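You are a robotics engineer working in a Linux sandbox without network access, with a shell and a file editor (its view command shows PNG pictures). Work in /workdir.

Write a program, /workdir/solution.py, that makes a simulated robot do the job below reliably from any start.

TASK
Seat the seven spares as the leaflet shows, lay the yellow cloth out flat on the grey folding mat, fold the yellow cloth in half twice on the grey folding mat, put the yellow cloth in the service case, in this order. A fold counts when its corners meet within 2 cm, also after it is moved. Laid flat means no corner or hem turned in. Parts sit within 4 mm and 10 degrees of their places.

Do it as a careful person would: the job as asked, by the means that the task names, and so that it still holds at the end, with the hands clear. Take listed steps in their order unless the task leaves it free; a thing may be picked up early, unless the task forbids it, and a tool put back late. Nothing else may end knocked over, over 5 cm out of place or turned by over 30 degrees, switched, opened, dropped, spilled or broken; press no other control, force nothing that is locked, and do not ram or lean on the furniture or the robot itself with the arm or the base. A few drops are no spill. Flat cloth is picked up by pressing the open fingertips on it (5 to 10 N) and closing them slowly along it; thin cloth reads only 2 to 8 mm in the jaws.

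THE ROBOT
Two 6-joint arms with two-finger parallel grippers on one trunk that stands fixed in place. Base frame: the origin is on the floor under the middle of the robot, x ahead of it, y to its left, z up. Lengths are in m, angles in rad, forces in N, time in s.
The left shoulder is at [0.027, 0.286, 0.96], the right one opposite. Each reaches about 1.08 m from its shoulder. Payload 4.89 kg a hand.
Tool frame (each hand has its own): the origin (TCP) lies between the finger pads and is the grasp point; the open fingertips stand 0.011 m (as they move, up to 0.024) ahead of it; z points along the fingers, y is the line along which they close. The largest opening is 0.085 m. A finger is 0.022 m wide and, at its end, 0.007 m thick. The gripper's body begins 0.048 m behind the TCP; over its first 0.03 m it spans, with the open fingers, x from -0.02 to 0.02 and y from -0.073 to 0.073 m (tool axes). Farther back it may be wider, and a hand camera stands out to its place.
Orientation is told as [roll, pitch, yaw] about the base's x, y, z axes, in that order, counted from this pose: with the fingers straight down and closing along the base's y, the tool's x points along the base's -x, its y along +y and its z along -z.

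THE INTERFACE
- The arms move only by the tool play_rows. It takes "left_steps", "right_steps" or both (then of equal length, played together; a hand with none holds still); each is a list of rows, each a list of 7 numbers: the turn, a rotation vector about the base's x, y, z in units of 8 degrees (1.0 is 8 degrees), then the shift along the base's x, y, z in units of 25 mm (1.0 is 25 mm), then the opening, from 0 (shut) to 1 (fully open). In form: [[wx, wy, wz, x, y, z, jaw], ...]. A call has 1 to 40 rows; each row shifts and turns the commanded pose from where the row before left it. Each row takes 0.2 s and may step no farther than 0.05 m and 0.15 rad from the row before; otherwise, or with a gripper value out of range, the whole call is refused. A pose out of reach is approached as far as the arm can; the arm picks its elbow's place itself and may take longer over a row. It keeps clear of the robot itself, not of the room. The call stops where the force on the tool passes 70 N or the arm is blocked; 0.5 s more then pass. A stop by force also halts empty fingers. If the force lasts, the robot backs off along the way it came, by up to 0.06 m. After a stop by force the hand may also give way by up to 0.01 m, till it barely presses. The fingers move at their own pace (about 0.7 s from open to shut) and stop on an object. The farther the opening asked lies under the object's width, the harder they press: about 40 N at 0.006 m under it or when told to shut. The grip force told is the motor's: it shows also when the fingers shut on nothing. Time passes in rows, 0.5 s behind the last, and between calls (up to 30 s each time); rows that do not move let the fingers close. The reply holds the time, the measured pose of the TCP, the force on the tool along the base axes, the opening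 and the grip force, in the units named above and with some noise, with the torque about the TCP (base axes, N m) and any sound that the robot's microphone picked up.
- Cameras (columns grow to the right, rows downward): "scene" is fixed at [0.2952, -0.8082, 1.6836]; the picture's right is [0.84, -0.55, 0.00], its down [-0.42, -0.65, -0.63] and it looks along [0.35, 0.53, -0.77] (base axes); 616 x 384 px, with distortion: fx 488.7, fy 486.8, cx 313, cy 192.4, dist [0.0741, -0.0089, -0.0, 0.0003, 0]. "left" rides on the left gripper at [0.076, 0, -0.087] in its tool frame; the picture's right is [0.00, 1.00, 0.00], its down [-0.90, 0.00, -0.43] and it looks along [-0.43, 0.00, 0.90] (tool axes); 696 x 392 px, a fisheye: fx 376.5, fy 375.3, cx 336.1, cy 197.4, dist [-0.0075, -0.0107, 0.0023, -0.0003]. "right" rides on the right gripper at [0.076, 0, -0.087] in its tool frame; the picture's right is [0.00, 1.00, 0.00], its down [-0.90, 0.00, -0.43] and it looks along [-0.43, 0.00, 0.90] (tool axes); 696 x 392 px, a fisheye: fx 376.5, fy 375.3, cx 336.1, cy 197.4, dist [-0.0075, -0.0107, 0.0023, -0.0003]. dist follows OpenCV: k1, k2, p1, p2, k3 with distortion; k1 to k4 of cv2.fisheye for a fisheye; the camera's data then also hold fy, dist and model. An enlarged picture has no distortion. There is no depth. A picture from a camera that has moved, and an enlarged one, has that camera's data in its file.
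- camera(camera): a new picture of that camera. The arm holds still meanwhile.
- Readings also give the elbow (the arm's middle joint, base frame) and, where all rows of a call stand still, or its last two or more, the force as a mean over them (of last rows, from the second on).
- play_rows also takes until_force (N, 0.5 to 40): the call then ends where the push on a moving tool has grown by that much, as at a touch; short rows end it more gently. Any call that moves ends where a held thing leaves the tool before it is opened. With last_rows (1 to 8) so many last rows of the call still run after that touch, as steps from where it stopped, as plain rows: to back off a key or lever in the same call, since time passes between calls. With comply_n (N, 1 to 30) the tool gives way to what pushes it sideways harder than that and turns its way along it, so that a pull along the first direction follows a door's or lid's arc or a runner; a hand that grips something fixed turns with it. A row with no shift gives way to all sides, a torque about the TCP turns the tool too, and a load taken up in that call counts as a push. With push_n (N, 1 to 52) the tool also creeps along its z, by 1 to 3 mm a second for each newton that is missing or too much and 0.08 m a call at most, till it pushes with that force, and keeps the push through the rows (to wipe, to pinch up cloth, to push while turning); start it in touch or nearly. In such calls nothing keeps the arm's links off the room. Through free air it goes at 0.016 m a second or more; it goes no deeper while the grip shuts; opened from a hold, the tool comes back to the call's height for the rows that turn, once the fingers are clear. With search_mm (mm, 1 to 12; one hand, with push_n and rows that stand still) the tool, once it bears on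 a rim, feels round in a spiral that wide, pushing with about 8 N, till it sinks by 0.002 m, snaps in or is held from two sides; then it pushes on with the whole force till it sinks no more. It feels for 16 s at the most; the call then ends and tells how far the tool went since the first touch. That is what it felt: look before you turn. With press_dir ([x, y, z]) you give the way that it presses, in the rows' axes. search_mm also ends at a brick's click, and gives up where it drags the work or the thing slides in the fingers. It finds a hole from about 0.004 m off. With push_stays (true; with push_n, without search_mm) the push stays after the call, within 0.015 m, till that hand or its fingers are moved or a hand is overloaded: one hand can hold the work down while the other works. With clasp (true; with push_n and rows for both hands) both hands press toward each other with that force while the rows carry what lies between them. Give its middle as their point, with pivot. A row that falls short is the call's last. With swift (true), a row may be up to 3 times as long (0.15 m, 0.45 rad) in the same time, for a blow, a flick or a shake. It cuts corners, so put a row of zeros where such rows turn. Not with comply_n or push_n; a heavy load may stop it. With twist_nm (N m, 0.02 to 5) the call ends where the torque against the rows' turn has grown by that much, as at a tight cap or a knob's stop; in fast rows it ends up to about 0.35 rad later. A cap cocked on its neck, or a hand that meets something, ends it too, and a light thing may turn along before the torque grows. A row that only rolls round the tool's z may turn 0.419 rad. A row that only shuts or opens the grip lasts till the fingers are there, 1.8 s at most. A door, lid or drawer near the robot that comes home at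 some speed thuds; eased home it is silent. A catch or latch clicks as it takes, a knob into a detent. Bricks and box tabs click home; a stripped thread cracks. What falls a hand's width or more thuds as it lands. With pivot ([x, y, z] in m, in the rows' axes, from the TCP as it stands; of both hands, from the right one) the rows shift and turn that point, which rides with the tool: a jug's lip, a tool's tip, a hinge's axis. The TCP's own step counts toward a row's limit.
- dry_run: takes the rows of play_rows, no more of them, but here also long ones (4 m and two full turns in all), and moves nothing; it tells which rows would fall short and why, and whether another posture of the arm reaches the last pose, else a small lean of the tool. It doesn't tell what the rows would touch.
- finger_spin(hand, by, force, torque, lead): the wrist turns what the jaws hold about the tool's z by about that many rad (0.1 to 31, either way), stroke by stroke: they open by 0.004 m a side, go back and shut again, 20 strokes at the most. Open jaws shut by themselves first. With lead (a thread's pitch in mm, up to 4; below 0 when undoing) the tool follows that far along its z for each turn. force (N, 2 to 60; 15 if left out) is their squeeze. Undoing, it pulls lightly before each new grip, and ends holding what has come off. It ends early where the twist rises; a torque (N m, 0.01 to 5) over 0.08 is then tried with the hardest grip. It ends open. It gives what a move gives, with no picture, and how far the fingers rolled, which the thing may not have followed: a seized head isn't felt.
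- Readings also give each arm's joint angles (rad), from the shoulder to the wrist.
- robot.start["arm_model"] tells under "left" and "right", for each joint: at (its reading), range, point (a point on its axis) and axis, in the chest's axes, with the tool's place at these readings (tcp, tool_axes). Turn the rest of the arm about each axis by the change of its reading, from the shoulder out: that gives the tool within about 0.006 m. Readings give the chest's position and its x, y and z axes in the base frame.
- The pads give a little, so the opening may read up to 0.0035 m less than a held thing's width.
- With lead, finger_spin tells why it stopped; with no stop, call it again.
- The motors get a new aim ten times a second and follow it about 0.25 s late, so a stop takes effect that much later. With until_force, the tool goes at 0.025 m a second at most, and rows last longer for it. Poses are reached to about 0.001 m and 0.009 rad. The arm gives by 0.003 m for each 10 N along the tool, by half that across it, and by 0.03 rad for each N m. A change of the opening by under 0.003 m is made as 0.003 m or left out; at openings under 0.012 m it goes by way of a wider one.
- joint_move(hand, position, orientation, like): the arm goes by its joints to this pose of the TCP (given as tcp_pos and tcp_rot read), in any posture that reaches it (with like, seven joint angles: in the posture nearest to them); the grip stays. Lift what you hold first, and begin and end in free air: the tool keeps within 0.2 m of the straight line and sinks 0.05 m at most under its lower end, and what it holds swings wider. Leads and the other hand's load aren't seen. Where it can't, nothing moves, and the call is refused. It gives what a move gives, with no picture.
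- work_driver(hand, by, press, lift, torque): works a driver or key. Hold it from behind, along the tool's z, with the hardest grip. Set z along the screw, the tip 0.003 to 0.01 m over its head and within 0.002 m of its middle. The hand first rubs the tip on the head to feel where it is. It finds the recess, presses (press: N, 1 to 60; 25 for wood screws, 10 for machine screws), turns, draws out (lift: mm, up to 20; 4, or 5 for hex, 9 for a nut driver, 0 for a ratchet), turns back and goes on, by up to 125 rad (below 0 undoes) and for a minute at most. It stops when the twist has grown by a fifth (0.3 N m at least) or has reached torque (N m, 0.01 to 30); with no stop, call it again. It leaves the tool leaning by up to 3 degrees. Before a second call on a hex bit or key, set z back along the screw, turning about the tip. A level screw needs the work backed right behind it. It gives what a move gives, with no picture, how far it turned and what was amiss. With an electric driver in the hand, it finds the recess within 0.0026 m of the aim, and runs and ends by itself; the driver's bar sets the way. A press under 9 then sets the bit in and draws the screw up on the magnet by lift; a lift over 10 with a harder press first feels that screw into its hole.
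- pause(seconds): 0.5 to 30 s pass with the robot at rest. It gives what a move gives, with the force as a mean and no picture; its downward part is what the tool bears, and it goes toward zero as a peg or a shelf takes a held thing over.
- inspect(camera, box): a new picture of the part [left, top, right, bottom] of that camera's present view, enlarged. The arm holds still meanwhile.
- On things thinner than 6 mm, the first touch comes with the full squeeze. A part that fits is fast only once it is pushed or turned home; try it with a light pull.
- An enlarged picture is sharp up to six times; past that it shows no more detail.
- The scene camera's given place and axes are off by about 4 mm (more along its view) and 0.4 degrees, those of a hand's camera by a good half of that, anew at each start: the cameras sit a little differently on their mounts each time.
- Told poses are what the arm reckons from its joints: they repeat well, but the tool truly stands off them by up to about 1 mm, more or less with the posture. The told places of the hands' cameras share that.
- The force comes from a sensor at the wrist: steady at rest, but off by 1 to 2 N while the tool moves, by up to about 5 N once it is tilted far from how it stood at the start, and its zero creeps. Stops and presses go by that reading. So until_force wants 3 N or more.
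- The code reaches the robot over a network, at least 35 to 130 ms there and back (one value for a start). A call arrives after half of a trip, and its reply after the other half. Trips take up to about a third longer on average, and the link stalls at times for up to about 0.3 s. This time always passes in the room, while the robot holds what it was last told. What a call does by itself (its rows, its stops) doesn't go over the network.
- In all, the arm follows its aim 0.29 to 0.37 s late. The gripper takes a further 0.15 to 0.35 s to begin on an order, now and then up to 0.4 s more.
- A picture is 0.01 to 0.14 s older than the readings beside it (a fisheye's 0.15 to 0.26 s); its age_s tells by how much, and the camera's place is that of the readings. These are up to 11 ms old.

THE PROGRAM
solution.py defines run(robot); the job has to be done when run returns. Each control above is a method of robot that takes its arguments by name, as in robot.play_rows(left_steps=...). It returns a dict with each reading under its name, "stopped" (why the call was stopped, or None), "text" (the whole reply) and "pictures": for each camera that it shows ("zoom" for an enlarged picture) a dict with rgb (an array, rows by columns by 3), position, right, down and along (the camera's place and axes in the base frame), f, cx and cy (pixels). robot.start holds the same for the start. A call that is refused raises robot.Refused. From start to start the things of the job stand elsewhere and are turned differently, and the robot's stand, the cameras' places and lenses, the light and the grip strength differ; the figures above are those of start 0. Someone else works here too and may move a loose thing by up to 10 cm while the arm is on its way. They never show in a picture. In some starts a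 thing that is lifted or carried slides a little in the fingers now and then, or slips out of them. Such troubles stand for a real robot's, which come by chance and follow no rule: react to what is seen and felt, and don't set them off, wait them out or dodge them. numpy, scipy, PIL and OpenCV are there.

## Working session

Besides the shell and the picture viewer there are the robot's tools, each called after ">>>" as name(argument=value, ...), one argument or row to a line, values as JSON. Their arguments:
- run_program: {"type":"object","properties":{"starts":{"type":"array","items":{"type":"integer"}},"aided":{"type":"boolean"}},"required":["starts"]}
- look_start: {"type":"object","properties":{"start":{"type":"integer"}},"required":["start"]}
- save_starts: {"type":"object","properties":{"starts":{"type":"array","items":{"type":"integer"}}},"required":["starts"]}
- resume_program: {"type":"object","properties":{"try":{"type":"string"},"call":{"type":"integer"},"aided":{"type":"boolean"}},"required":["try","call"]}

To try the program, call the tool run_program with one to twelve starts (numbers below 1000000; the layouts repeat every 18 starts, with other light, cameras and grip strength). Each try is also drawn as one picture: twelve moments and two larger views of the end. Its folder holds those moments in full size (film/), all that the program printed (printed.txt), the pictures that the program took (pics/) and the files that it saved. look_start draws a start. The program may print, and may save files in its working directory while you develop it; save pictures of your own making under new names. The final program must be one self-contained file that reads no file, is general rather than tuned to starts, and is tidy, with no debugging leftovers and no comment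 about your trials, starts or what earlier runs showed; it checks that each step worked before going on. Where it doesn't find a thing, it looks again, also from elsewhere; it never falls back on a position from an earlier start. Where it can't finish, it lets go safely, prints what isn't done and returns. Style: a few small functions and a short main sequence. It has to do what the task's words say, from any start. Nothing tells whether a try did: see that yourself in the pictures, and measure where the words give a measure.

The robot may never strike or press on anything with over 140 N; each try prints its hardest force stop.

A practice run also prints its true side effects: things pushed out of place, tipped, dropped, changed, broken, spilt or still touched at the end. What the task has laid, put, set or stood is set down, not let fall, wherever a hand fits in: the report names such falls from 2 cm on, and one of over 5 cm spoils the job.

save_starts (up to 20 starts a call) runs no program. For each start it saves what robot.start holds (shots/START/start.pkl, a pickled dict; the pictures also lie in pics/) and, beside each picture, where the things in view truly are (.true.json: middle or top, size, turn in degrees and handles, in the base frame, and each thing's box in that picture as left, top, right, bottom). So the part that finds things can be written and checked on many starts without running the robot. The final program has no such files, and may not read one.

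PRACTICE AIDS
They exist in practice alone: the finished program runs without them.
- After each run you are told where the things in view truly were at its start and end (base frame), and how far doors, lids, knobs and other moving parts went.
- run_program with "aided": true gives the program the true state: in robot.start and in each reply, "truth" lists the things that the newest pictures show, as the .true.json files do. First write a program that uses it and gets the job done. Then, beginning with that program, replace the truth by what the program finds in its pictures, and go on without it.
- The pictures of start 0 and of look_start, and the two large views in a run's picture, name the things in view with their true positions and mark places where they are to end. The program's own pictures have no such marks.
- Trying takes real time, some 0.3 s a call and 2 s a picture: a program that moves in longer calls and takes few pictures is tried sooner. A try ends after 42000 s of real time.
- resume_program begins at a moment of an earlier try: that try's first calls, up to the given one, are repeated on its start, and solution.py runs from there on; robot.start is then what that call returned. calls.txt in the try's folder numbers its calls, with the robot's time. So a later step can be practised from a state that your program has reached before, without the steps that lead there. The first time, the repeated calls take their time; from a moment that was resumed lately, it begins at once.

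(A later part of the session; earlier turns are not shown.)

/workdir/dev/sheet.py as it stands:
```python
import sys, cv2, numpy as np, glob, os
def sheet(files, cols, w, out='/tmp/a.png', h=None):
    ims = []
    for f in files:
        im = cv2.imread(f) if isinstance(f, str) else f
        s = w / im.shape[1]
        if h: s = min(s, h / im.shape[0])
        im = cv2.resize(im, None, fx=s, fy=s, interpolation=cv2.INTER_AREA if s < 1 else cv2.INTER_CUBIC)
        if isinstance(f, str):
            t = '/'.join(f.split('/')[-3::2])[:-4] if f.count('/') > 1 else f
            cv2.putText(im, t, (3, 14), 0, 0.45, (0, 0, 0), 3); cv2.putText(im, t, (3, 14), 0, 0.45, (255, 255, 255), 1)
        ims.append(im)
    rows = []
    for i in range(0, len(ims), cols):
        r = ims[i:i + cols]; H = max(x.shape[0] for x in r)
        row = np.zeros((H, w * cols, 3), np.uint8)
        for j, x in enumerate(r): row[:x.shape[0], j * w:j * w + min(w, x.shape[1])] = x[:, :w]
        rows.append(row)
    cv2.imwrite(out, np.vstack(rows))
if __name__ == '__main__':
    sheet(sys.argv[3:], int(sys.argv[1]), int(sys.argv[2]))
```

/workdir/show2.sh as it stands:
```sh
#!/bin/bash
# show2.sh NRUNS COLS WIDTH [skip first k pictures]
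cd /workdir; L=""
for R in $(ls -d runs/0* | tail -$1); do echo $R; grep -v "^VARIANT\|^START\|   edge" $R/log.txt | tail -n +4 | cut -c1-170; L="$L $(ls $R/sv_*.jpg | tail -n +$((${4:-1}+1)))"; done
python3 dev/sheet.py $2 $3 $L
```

>>> resume_program(
  try="059_start2",
  call=277,
  aided=true,
)

```text
start 2: the program ran to its end; ended at 611 s after 34 calls; force stops 0; side effects: none; picture: runs/063_start2/film.png
truly, at the start (base frame, m): oil bottle middle [0.721, -0.407, 0.782], turned 119.0 degrees; grease pot middle [0.813, -0.306, 0.762], turned 61.0 degrees; filter cartridge middle [0.666, -0.454, 0.764], turned -89.0 degrees; spare relay middle [0.462, -0.425, 0.762], turned 104.0 degrees; shock absorber middle [0.487, -0.337, 0.77], turned 34.0 degrees; suction cup middle [0.615, -0.368, 0.761], turned 58.0 degrees; suction cup middle [0.552, -0.362, 0.761], turned -19.0 degrees; yellow cloth middle [0.602, 0.429, 0.756], its own corners [[0.614, 0.514, 0.741], [0.58, 0.437, 0.741], [0.576, 0.295, 0.743], [0.517, 0.454, 0.744]], 29% lying open; grey folding mat top [0.638, 0.143, 0.742], turned -90.0 degrees; case top [0.561, -0.15, 0.744], turned -90.0 degrees; service case middle [0.62, -0.15, 0.752], turned -90.0 degrees
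truly, at the end (base frame, m): oil bottle middle [0.721, -0.407, 0.782], turned 119.0 degrees; grease pot middle [0.813, -0.306, 0.762], turned 61.0 degrees; filter cartridge middle [0.666, -0.454, 0.764], turned -89.0 degrees; spare relay middle [0.462, -0.425, 0.762], turned 104.0 degrees; shock absorber middle [0.487, -0.337, 0.77], turned 34.0 degrees; suction cup middle [0.615, -0.368, 0.761], turned 58.0 degrees; suction cup middle [0.552, -0.362, 0.761], turned -19.0 degrees; yellow cloth middle [0.553, -0.154, 0.749], its own corners [[0.625, -0.206, 0.75], [0.602, -0.233, 0.75], [0.61, -0.232, 0.75], [0.61, -0.226, 0.748]], 27% lying open; grey folding mat top [0.638, 0.143, 0.742], turned -90.0 degrees; case top [0.561, -0.15, 0.744], turned -90.0 degrees; service case middle [0.62, -0.15, 0.752], turned -90.0 degrees; yellow plug middle [0.612, 0.814, 0.747], turned -90.0 degrees
```

```bash
cd /workdir; ./show2.sh 2 5 340
```

```text
runs/062_start2
 11  553s(  33) shut     right p=[0.5261 0.1199 0.7727] a=[89.  1. -8.] w=0.0024 F=[-0.6  1.6  6.7] g=37
 12  554s(  41) pinch    right p=[0.5262 0.119  0.7743] a=[89.  0. -8.] w=0.0024 F=[0.2 0.9 0.4] g=38
 13  556s(  53) lifted   right p=[0.5307 0.1193 0.8011] a=[ 89.   0. -40.] w=0.0024 F=[1.4 0.3 1.3] g=38
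   snap 17 under 0.23 [[0.63, 0.006, 0.75], [0.635, 0.0, 0.75], [0.638, 0.001, 0.749], [0.642, 0.007, 0.749]]
 20  574s( 152) shut     left  p=[0.5815 0.1399 0.7751] a=[ -1.  -0. -45.] w=0.0048 F=[ 4.  -1.3 -0.5] g=4
   snap 22 held 0.25 [[0.628, 0.002, 0.751], [0.635, 0.0, 0.751], [0.638, 0.001, 0.751], [0.642, 0.008, 0.75]]
 24  584s( 207) hangs    left  p=[0.5798 0.0752 0.9275] a=[ -1.  -0. -50.] w=0.0048 F=[ 4.1 -0.7 -0.2] g=4
   side 27 hangs [[[0.608, -0.283, 0.765], [0.6, -0.268, 0.749], [0.6, -0.258, 0.748], [0.599, -0.24, 0.765]]]
 28  593s( 252) stowed   left  p=[ 0.5617 -0.084   0.7855] a=[  0.   0. -40.] w=0.0048 F=[ 3.2 -1.   0.4] g=4
   cloth 33 right area 0.28 0.27 [[0.619, -0.214, 0.763], [0.617, -0.222, 0.76], [0.621, -0.218, 0.761], [0.62, -0.194, 0.753]]
   flaws [] sides [0.145  0.1505 0.1387 0.1391] diag [0.202 0.203]
   in case [-0.0751 -0.0733] [0.0824 0.0841]
   GAPS [9, 25, 6, 22, 5, 29] 2d [8, 24, 6, 20, 4, 28] z [20. 17. 18. 10.] 0.27
STOW 33 606
   side 34 case [[[0.619, -0.214, 0.763], [0.617, -0.222, 0.76], [0.621, -0.218, 0.761], [0.62, -0.194, 0.753]]]
runs/063_start2
 11  557s(  63) shut     right p=[0.5208 0.1279 0.7699] a=[89.  0. -9.] w=0.0071 F=[-2.6  0.6  6.7] g=10
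 12  559s(  69) pinch    right p=[0.5213 0.1275 0.7729] a=[89.  0. -9.] w=0.0054 F=[-0.5  0.6  1.9] g=4
 13  560s(  80) lifted   right p=[0.5235 0.1269 0.8017] a=[ 89.  -0. -40.] w=0.0017 F=[2.  0.4 1.6] g=38
   snap 17 under 0.24 [[0.649, 0.005, 0.749], [0.643, -0.001, 0.747], [0.643, -0.001, 0.745], [0.646, 0.008, 0.745]]
 20  579s( 186) shut     left  p=[0.5951 0.14   0.7766] a=[ -1.  -0. -45.] w=0.0031 F=[ 3.6 -1.  -0.5] g=15
   snap 22 held 0.25 [[0.651, 0.011, 0.749], [0.643, -0.001, 0.747], [0.643, -0.001, 0.745], [0.646, 0.008, 0.745]]
 24  589s( 247) hangs    left  p=[0.5942 0.0739 0.9272] a=[ -1.  -0. -50.] w=0.0031 F=[ 3.8 -0.2  0.8] g=15
   side 27 hangs [[[0.613, -0.27, 0.768], [0.594, -0.271, 0.741], [0.597, -0.259, 0.741], [0.6, -0.255, 0.742]]]
 28  598s( 300) stowed   left  p=[ 0.561  -0.0848  0.7852] a=[  0.  -0. -40.] w=0.0031 F=[ 3.3 -0.8  0.7] g=15
   cloth 33 right area 0.28 0.27 [[0.625, -0.206, 0.75], [0.602, -0.233, 0.75], [0.61, -0.232, 0.75], [0.61, -0.226, 0.748]]
   flaws [([0.62, -0.233], -50, 36), ([0.473, -0.213], -144, 25), ([0.545, -0.225], -100, 17)] sides [0.1524 0.154  0.1344 0.1357] diag [0.199 0.208]
   in case [-0.0854 -0.084 ] [0.0698 0.0734]
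   GAPS [35, 6, 8, 25, 30, 11] 2d [35, 6, 8, 25, 30, 11] z [7. 7. 7. 5.] 0.27
STOW 33 610
   side 34 case [[[0.625, -0.206, 0.75], [0.602, -0.233, 0.75], [0.61, -0.232, 0.75], [0.61, -0.226, 0.748]]]
```

View /tmp/a.png

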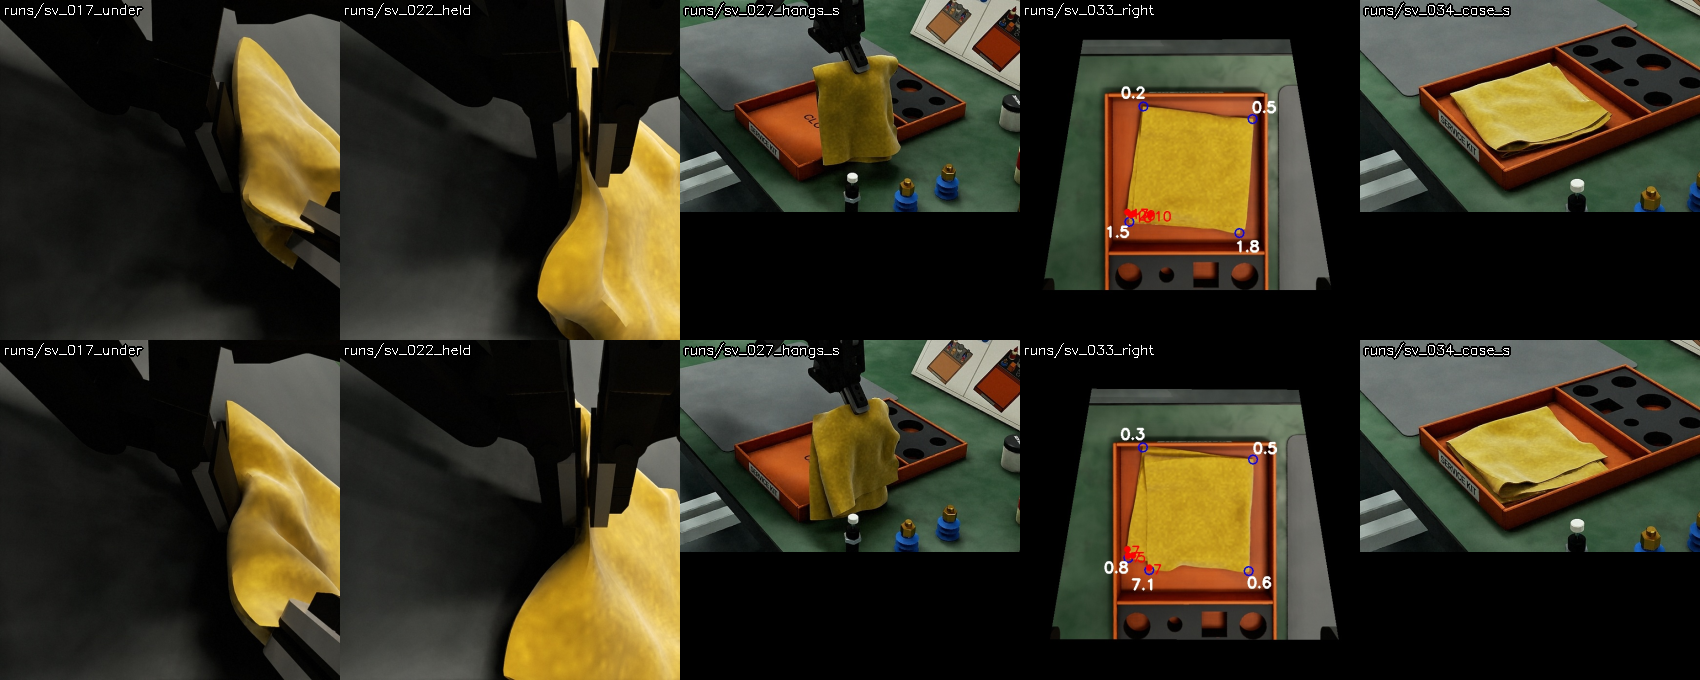

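```bash
cd /workdir; ls; wc -l src/*.py; cat src/a_base.py
```

```text
b.sh
build.sh
dev
pics
queue.txt
runs
shots
show.sh
show2.sh
solution.py
src
start0
   197 src/a_base.py
   135 src/b_see.py
   459 src/c_spares.py
   165 src/d_see.py
   293 src/e_flat.py
    91 src/f_fold.py
    17 src/m_cal.py
    18 src/m_cloth.py
    14 src/m_drop.py
    13 src/m_flat.py
    14 src/m_spares.py
    35 src/m_v1.py
    12 src/m_v2.py
    50 src/m_w1.py
    46 src/m_w2.py
    12 src/m_w3.py
     6 src/m_w4.py
    35 src/m_w5.py
    29 src/m_w6.py
    31 src/m_x1.py
    28 src/m_x2.py
    22 src/m_x3.py
    30 src/m_x4.py
    26 src/m_x5.py
    33 src/m_y1.py
    49 src/m_y2.py
    25 src/m_y3.py
    20 src/m_y4.py
    22 src/m_y5.py
    18 src/m_z1.py
    40 src/m_z2.py
    31 src/m_z3.py
    37 src/m_z4.py
    26 src/m_z5.py
     2 src/state.py
    54 src/x_dev.py
    47 src/x_prim.py
    22 src/x_v.py
    52 src/x_w.py
  2256 total
"""Pack the service case: seat the seven spares, then flatten the cloth, fold it twice and stow it."""
from collections import namedtuple
from itertools import chain, permutations
from types import SimpleNamespace

import cv2
import numpy as np
from scipy.ndimage import gaussian_filter1d, maximum_filter1d
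from scipy.optimize import least_squares
from scipy.spatial.transform import Rotation
import pickle, time  #D
T0 = time.time()  #D
np.set_printoptions(precision=4, suppress=True, linewidth=200)  #D
def log(*a):  #D
    with open('log.txt', 'a') as f: print(*a, file=f)  #D

HANDS = ('left', 'right')
ARM_ROOT = {'left': np.array([0.06, 0.42, 0.96]), 'right': np.array([0.06, -0.42, 0.96])}
OPEN = 0.085
TABLE = 0.74


class Unfinished(Exception):
    """A step of the job could not be done."""


# ---------------------------------------------------------------- geometry

def wrap(angle, period=360):
    return (angle + period / 2) % period - period / 2


def heading(v):
    return np.degrees(np.arctan2(v[1], v[0]))


def along(degrees):
    return np.array([np.cos(np.radians(degrees)), np.sin(np.radians(degrees))])


def norm(v):
    return np.linalg.norm(v, axis=-1)


def unit(v):
    return np.asarray(v, float) / (norm(v)[..., None] + 1e-12)


def turned(points, degrees):
    c, s = along(degrees)
    return np.asarray(points, float) @ np.array([[c, s], [-s, c]])


def placed(points, pose):
    """Points given in the frame of a thing at pose (x, y, turn), in the base frame."""
    return pose[:2] + turned(points, pose[2])


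def local(points, pose):
    """The reverse of placed."""
    return turned(np.asarray(points)[..., :2] - pose[:2], -pose[2])


def axes(yaw, pitch=0, roll=0):
    """Tool axes; pitch swings the fingers forward and roll to the left, as seen at that yaw."""
    return Rotation.from_euler('xyz', [roll, -pitch, yaw], degrees=True).as_matrix() @ np.diag([-1, 1, -1])


def tip_ahead(opening):
    return np.interp(opening, [0, 0.02, 0.04, 0.06, OPEN], [0.0245, 0.024, 0.022, 0.0185, 0.011])


def reaches(hand, point, yaw, pitch=0, roll=0):
    """Whether the upper arm and forearm can span the way to the wrist in this pose."""
    fingers = axes(yaw, pitch, roll)[:, 2]
    wrist = point - 0.2421 * fingers - ARM_ROOT[hand]
    offset = np.degrees(np.arcsin(min(1, 0.134 / norm(wrist[:2]))))
    ahead = np.r_[along(heading(wrist) + (offset if hand == 'left' else -offset)), 0]
    link = unit(np.cross(fingers, [-ahead[1], ahead[0], 0]))
    span = wrist - 0.1 * link * np.sign(link @ ahead)
    return np.hypot(span @ ahead, span[2]) < 0.797


def lean(hand, point, yaw, level=False):
    """The least (pitch, roll) that brings a point within reach; level keeps both fingertips equally high."""
    way = along(heading(point - ARM_ROOT[hand]) - yaw)
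    if level:
        way = np.array([np.sign(way[0]), 0])
    return way * next((tilt for tilt in range(50) if reaches(hand, point, yaw, *way * tilt)), 50)


# ---------------------------------------------------------------- the robot

class Arms:
    """Moves and looks. A goal holds any of: p (place), by (shift), yaw, tilt (pitch, roll), w (opening)."""

    def __init__(self, robot):
        self.robot, self.reading = robot, robot.start
        if 'left_tcp_pos' not in self.reading: self.reading = robot.pause(seconds=0.5)  #D
        self.jaw = {hand: OPEN for hand in HANDS}
        self.jaw = {h: min(OPEN, self.width(h)) if self.width(h) > 0.012 else 0. for h in HANDS}  #D
        self.lens = {hand: robot.camera(camera=hand)['pictures'][hand] for hand in HANDS}
        self.mount = {hand: np.zeros(6) for hand in HANDS}
        self.n = 2; self.truth = None  #D

    def pos(self, hand):
        return np.array(self.reading[hand + '_tcp_pos'])

    def angles(self, hand):
        roll, pitch, yaw = np.degrees(self.reading[hand + '_tcp_rot'])
        middle = -35 if hand == 'left' else 35
        return np.array([middle + wrap(yaw - middle), -pitch, roll])

    def width(self, hand):
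        return self.reading[hand + '_width']

    def say(s, tag, *hs):  #D
        for h in hs: log('%3d %4.0fs(%4.0f) %-8s %-5s p=%s a=%s w=%.4f F=%s g=%.0f' % (s.n, s.reading['clock'], time.time() - T0, tag, h, s.pos(h), s.angles(h).round(), s.width(h), np.array(s.reading[h + '_ft_force']), s.reading[h + '_finger_force']))  #D
    def thing(s, name):  #D
        return [t for t in s.truth or [] if name in t['name']]  #D
    def rows(self, legs, step):
        """Rows for the legs, each a dict of goals by hand, and where they end."""
        now = {hand: np.r_[self.pos(hand), self.angles(hand), self.jaw[hand]]
               for hand in HANDS if any(hand in leg for leg in legs)}
        rows = {hand: [] for hand in now}
        for leg in legs:
            then = {}
            for hand, old in now.items():
                goal = leg.get(hand, {})
                point = goal.get('p', old[:3]) + np.array(goal.get('by', (0, 0, 0)))
                yaw = goal.get('yaw', old[3])
                tilt = goal.get('tilt', lean(hand, point, yaw) if 'p' in goal else old[4:6])
                then[hand] = np.r_[point, yaw, tilt, goal.get('w', old[6])]
            count = leg.get('n') or int(max(max(norm((then[h] - now[h])[:3]) / leg.get('step', step),
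                                                norm((then[h] - now[h])[3:6]) / 7.5) for h in now)) + 1
            for hand in now:
                path = np.linspace(now[hand], then[hand], count + 1)
                for a, b in zip(path, path[1:]):
                    turn = Rotation.from_matrix(axes(*b[3:6]) @ axes(*a[3:6]).T).as_rotvec(degrees=True)
                    opening = b[6] if 'n' in leg else then[hand][6]
                    rows[hand].append(np.r_[turn / 8, (b - a)[:3] / 0.025, np.clip(opening / OPEN, 0, 1)].tolist())
            now = then
        return rows, now

    def move(self, *legs, step=0.045, **options):
        """Play the legs; tells whether every hand got to its goal."""
        rows, end = self.rows(legs, step)
        for first in range(0, len(next(iter(rows.values()))), 40):
            steps = {hand + '_steps': rows[hand][first:first + 40] for hand in rows}
            self.reading = self.robot.play_rows(**steps, **options)
            self.n += 1  #D
            if self.reading['stopped']:
                if 'as much as was asked' not in self.reading['stopped']: log('  STOPPED', self.n, self.reading['stopped'])  #D
                break
        self.jaw.update({hand: end[hand][6] for hand in end})
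        for h in end:  #D
            if norm(end[h][:3] - self.pos(h)) > 0.008 and not options: log('  SHORT', self.n, h, end[h], self.pos(h), self.angles(h), [l for l in self.reading['text'].split('\n') if not l.startswith(('left_', 'right_', 'chest', 'clock'))])  #D
        if 'sound' in self.reading['text'] or 'hear' in self.reading['text']: log('  SOUND', self.n, [l for l in self.reading['text'].split('\n') if 'sound' in l or 'hear' in l])  #D
        return not self.reading['stopped'] and all(norm(end[hand][:3] - self.pos(hand)) < 0.006 for hand in end)

    def go(self, hand, *goals, **options):
        return self.move(*[{hand: goal} for goal in goals], **options)

    def park(self, hand):
        """Lift a hand and draw it back to its own side."""
        here = self.pos(hand)
        self.go(hand, dict(p=[*here[:2], max(here[2], TABLE + 0.2)]),
                dict(p=[0.38, 0.58 if hand == 'left' else -0.58, TABLE + 0.42], yaw=0))

    def look(self, hand, at=None, radius=None):
        """A still picture from a hand: its whole view, or enlarged round a point."""
        self.reading = self.robot.pause(seconds=0.5)
        if at is None:
            reply = self.robot.camera(camera=hand)
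            self.n += 2; self.truth = reply.get('truth')  #D
            return trued(reply['pictures'][hand], self.mount[hand])
        frame = axes(*self.angles(hand))
        right, down, ahead = np.array([[0, 1, 0], [-0.9, 0, -0.43], [-0.43, 0, 0.9]]) @ frame.T
        view = dict(self.lens[hand], position=self.pos(hand) + frame @ [0.076, 0, -0.087],
                    right=right, down=down, along=ahead)
        rim = project(view, [np.add(at, [*radius * along(a), 0]) for a in range(0, 360, 30)])
        low = np.clip(rim.min(0), 0, [636, 332])
        high = np.clip(rim.max(0), low + 60, [696, 392])
        reply = self.robot.inspect(camera=hand, box=[int(v) for v in (*low, *high)])
        self.n += 2; self.truth = reply.get('truth')  #D
        return trued(reply['pictures']['zoom'], self.mount[hand])

    def view(self, hand, at, radius, height, yaw=0, pitch=0, back=0.03):
        """Bring a hand as nearly over a point as it reaches, height above the table, and look at the point."""
        point = np.r_[at[:2] - along(yaw) * (back + height * np.tan(np.radians(pitch))), TABLE + height]
        while not reaches(hand, point, yaw, *lean(hand, point, yaw).clip(-10, 10) + [pitch, 0]):
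            point[:2] -= 0.005 * unit(point[:2] - ARM_ROOT[hand][:2])
        tilt = (pitch, 0) if reaches(hand, point, yaw, pitch) else lean(hand, point, yaw).clip(-10, 10) + [pitch, 0]
        here = self.pos(hand)
        rise = [dict(p=[*here[:2], min(point[2], TABLE + 0.16)])] if here[2] < min(point[2], TABLE + 0.14) - 0.005 else []
        self.go(hand, *rise, dict(p=point, yaw=yaw, tilt=tilt))
        return self.look(hand, at, radius)
```

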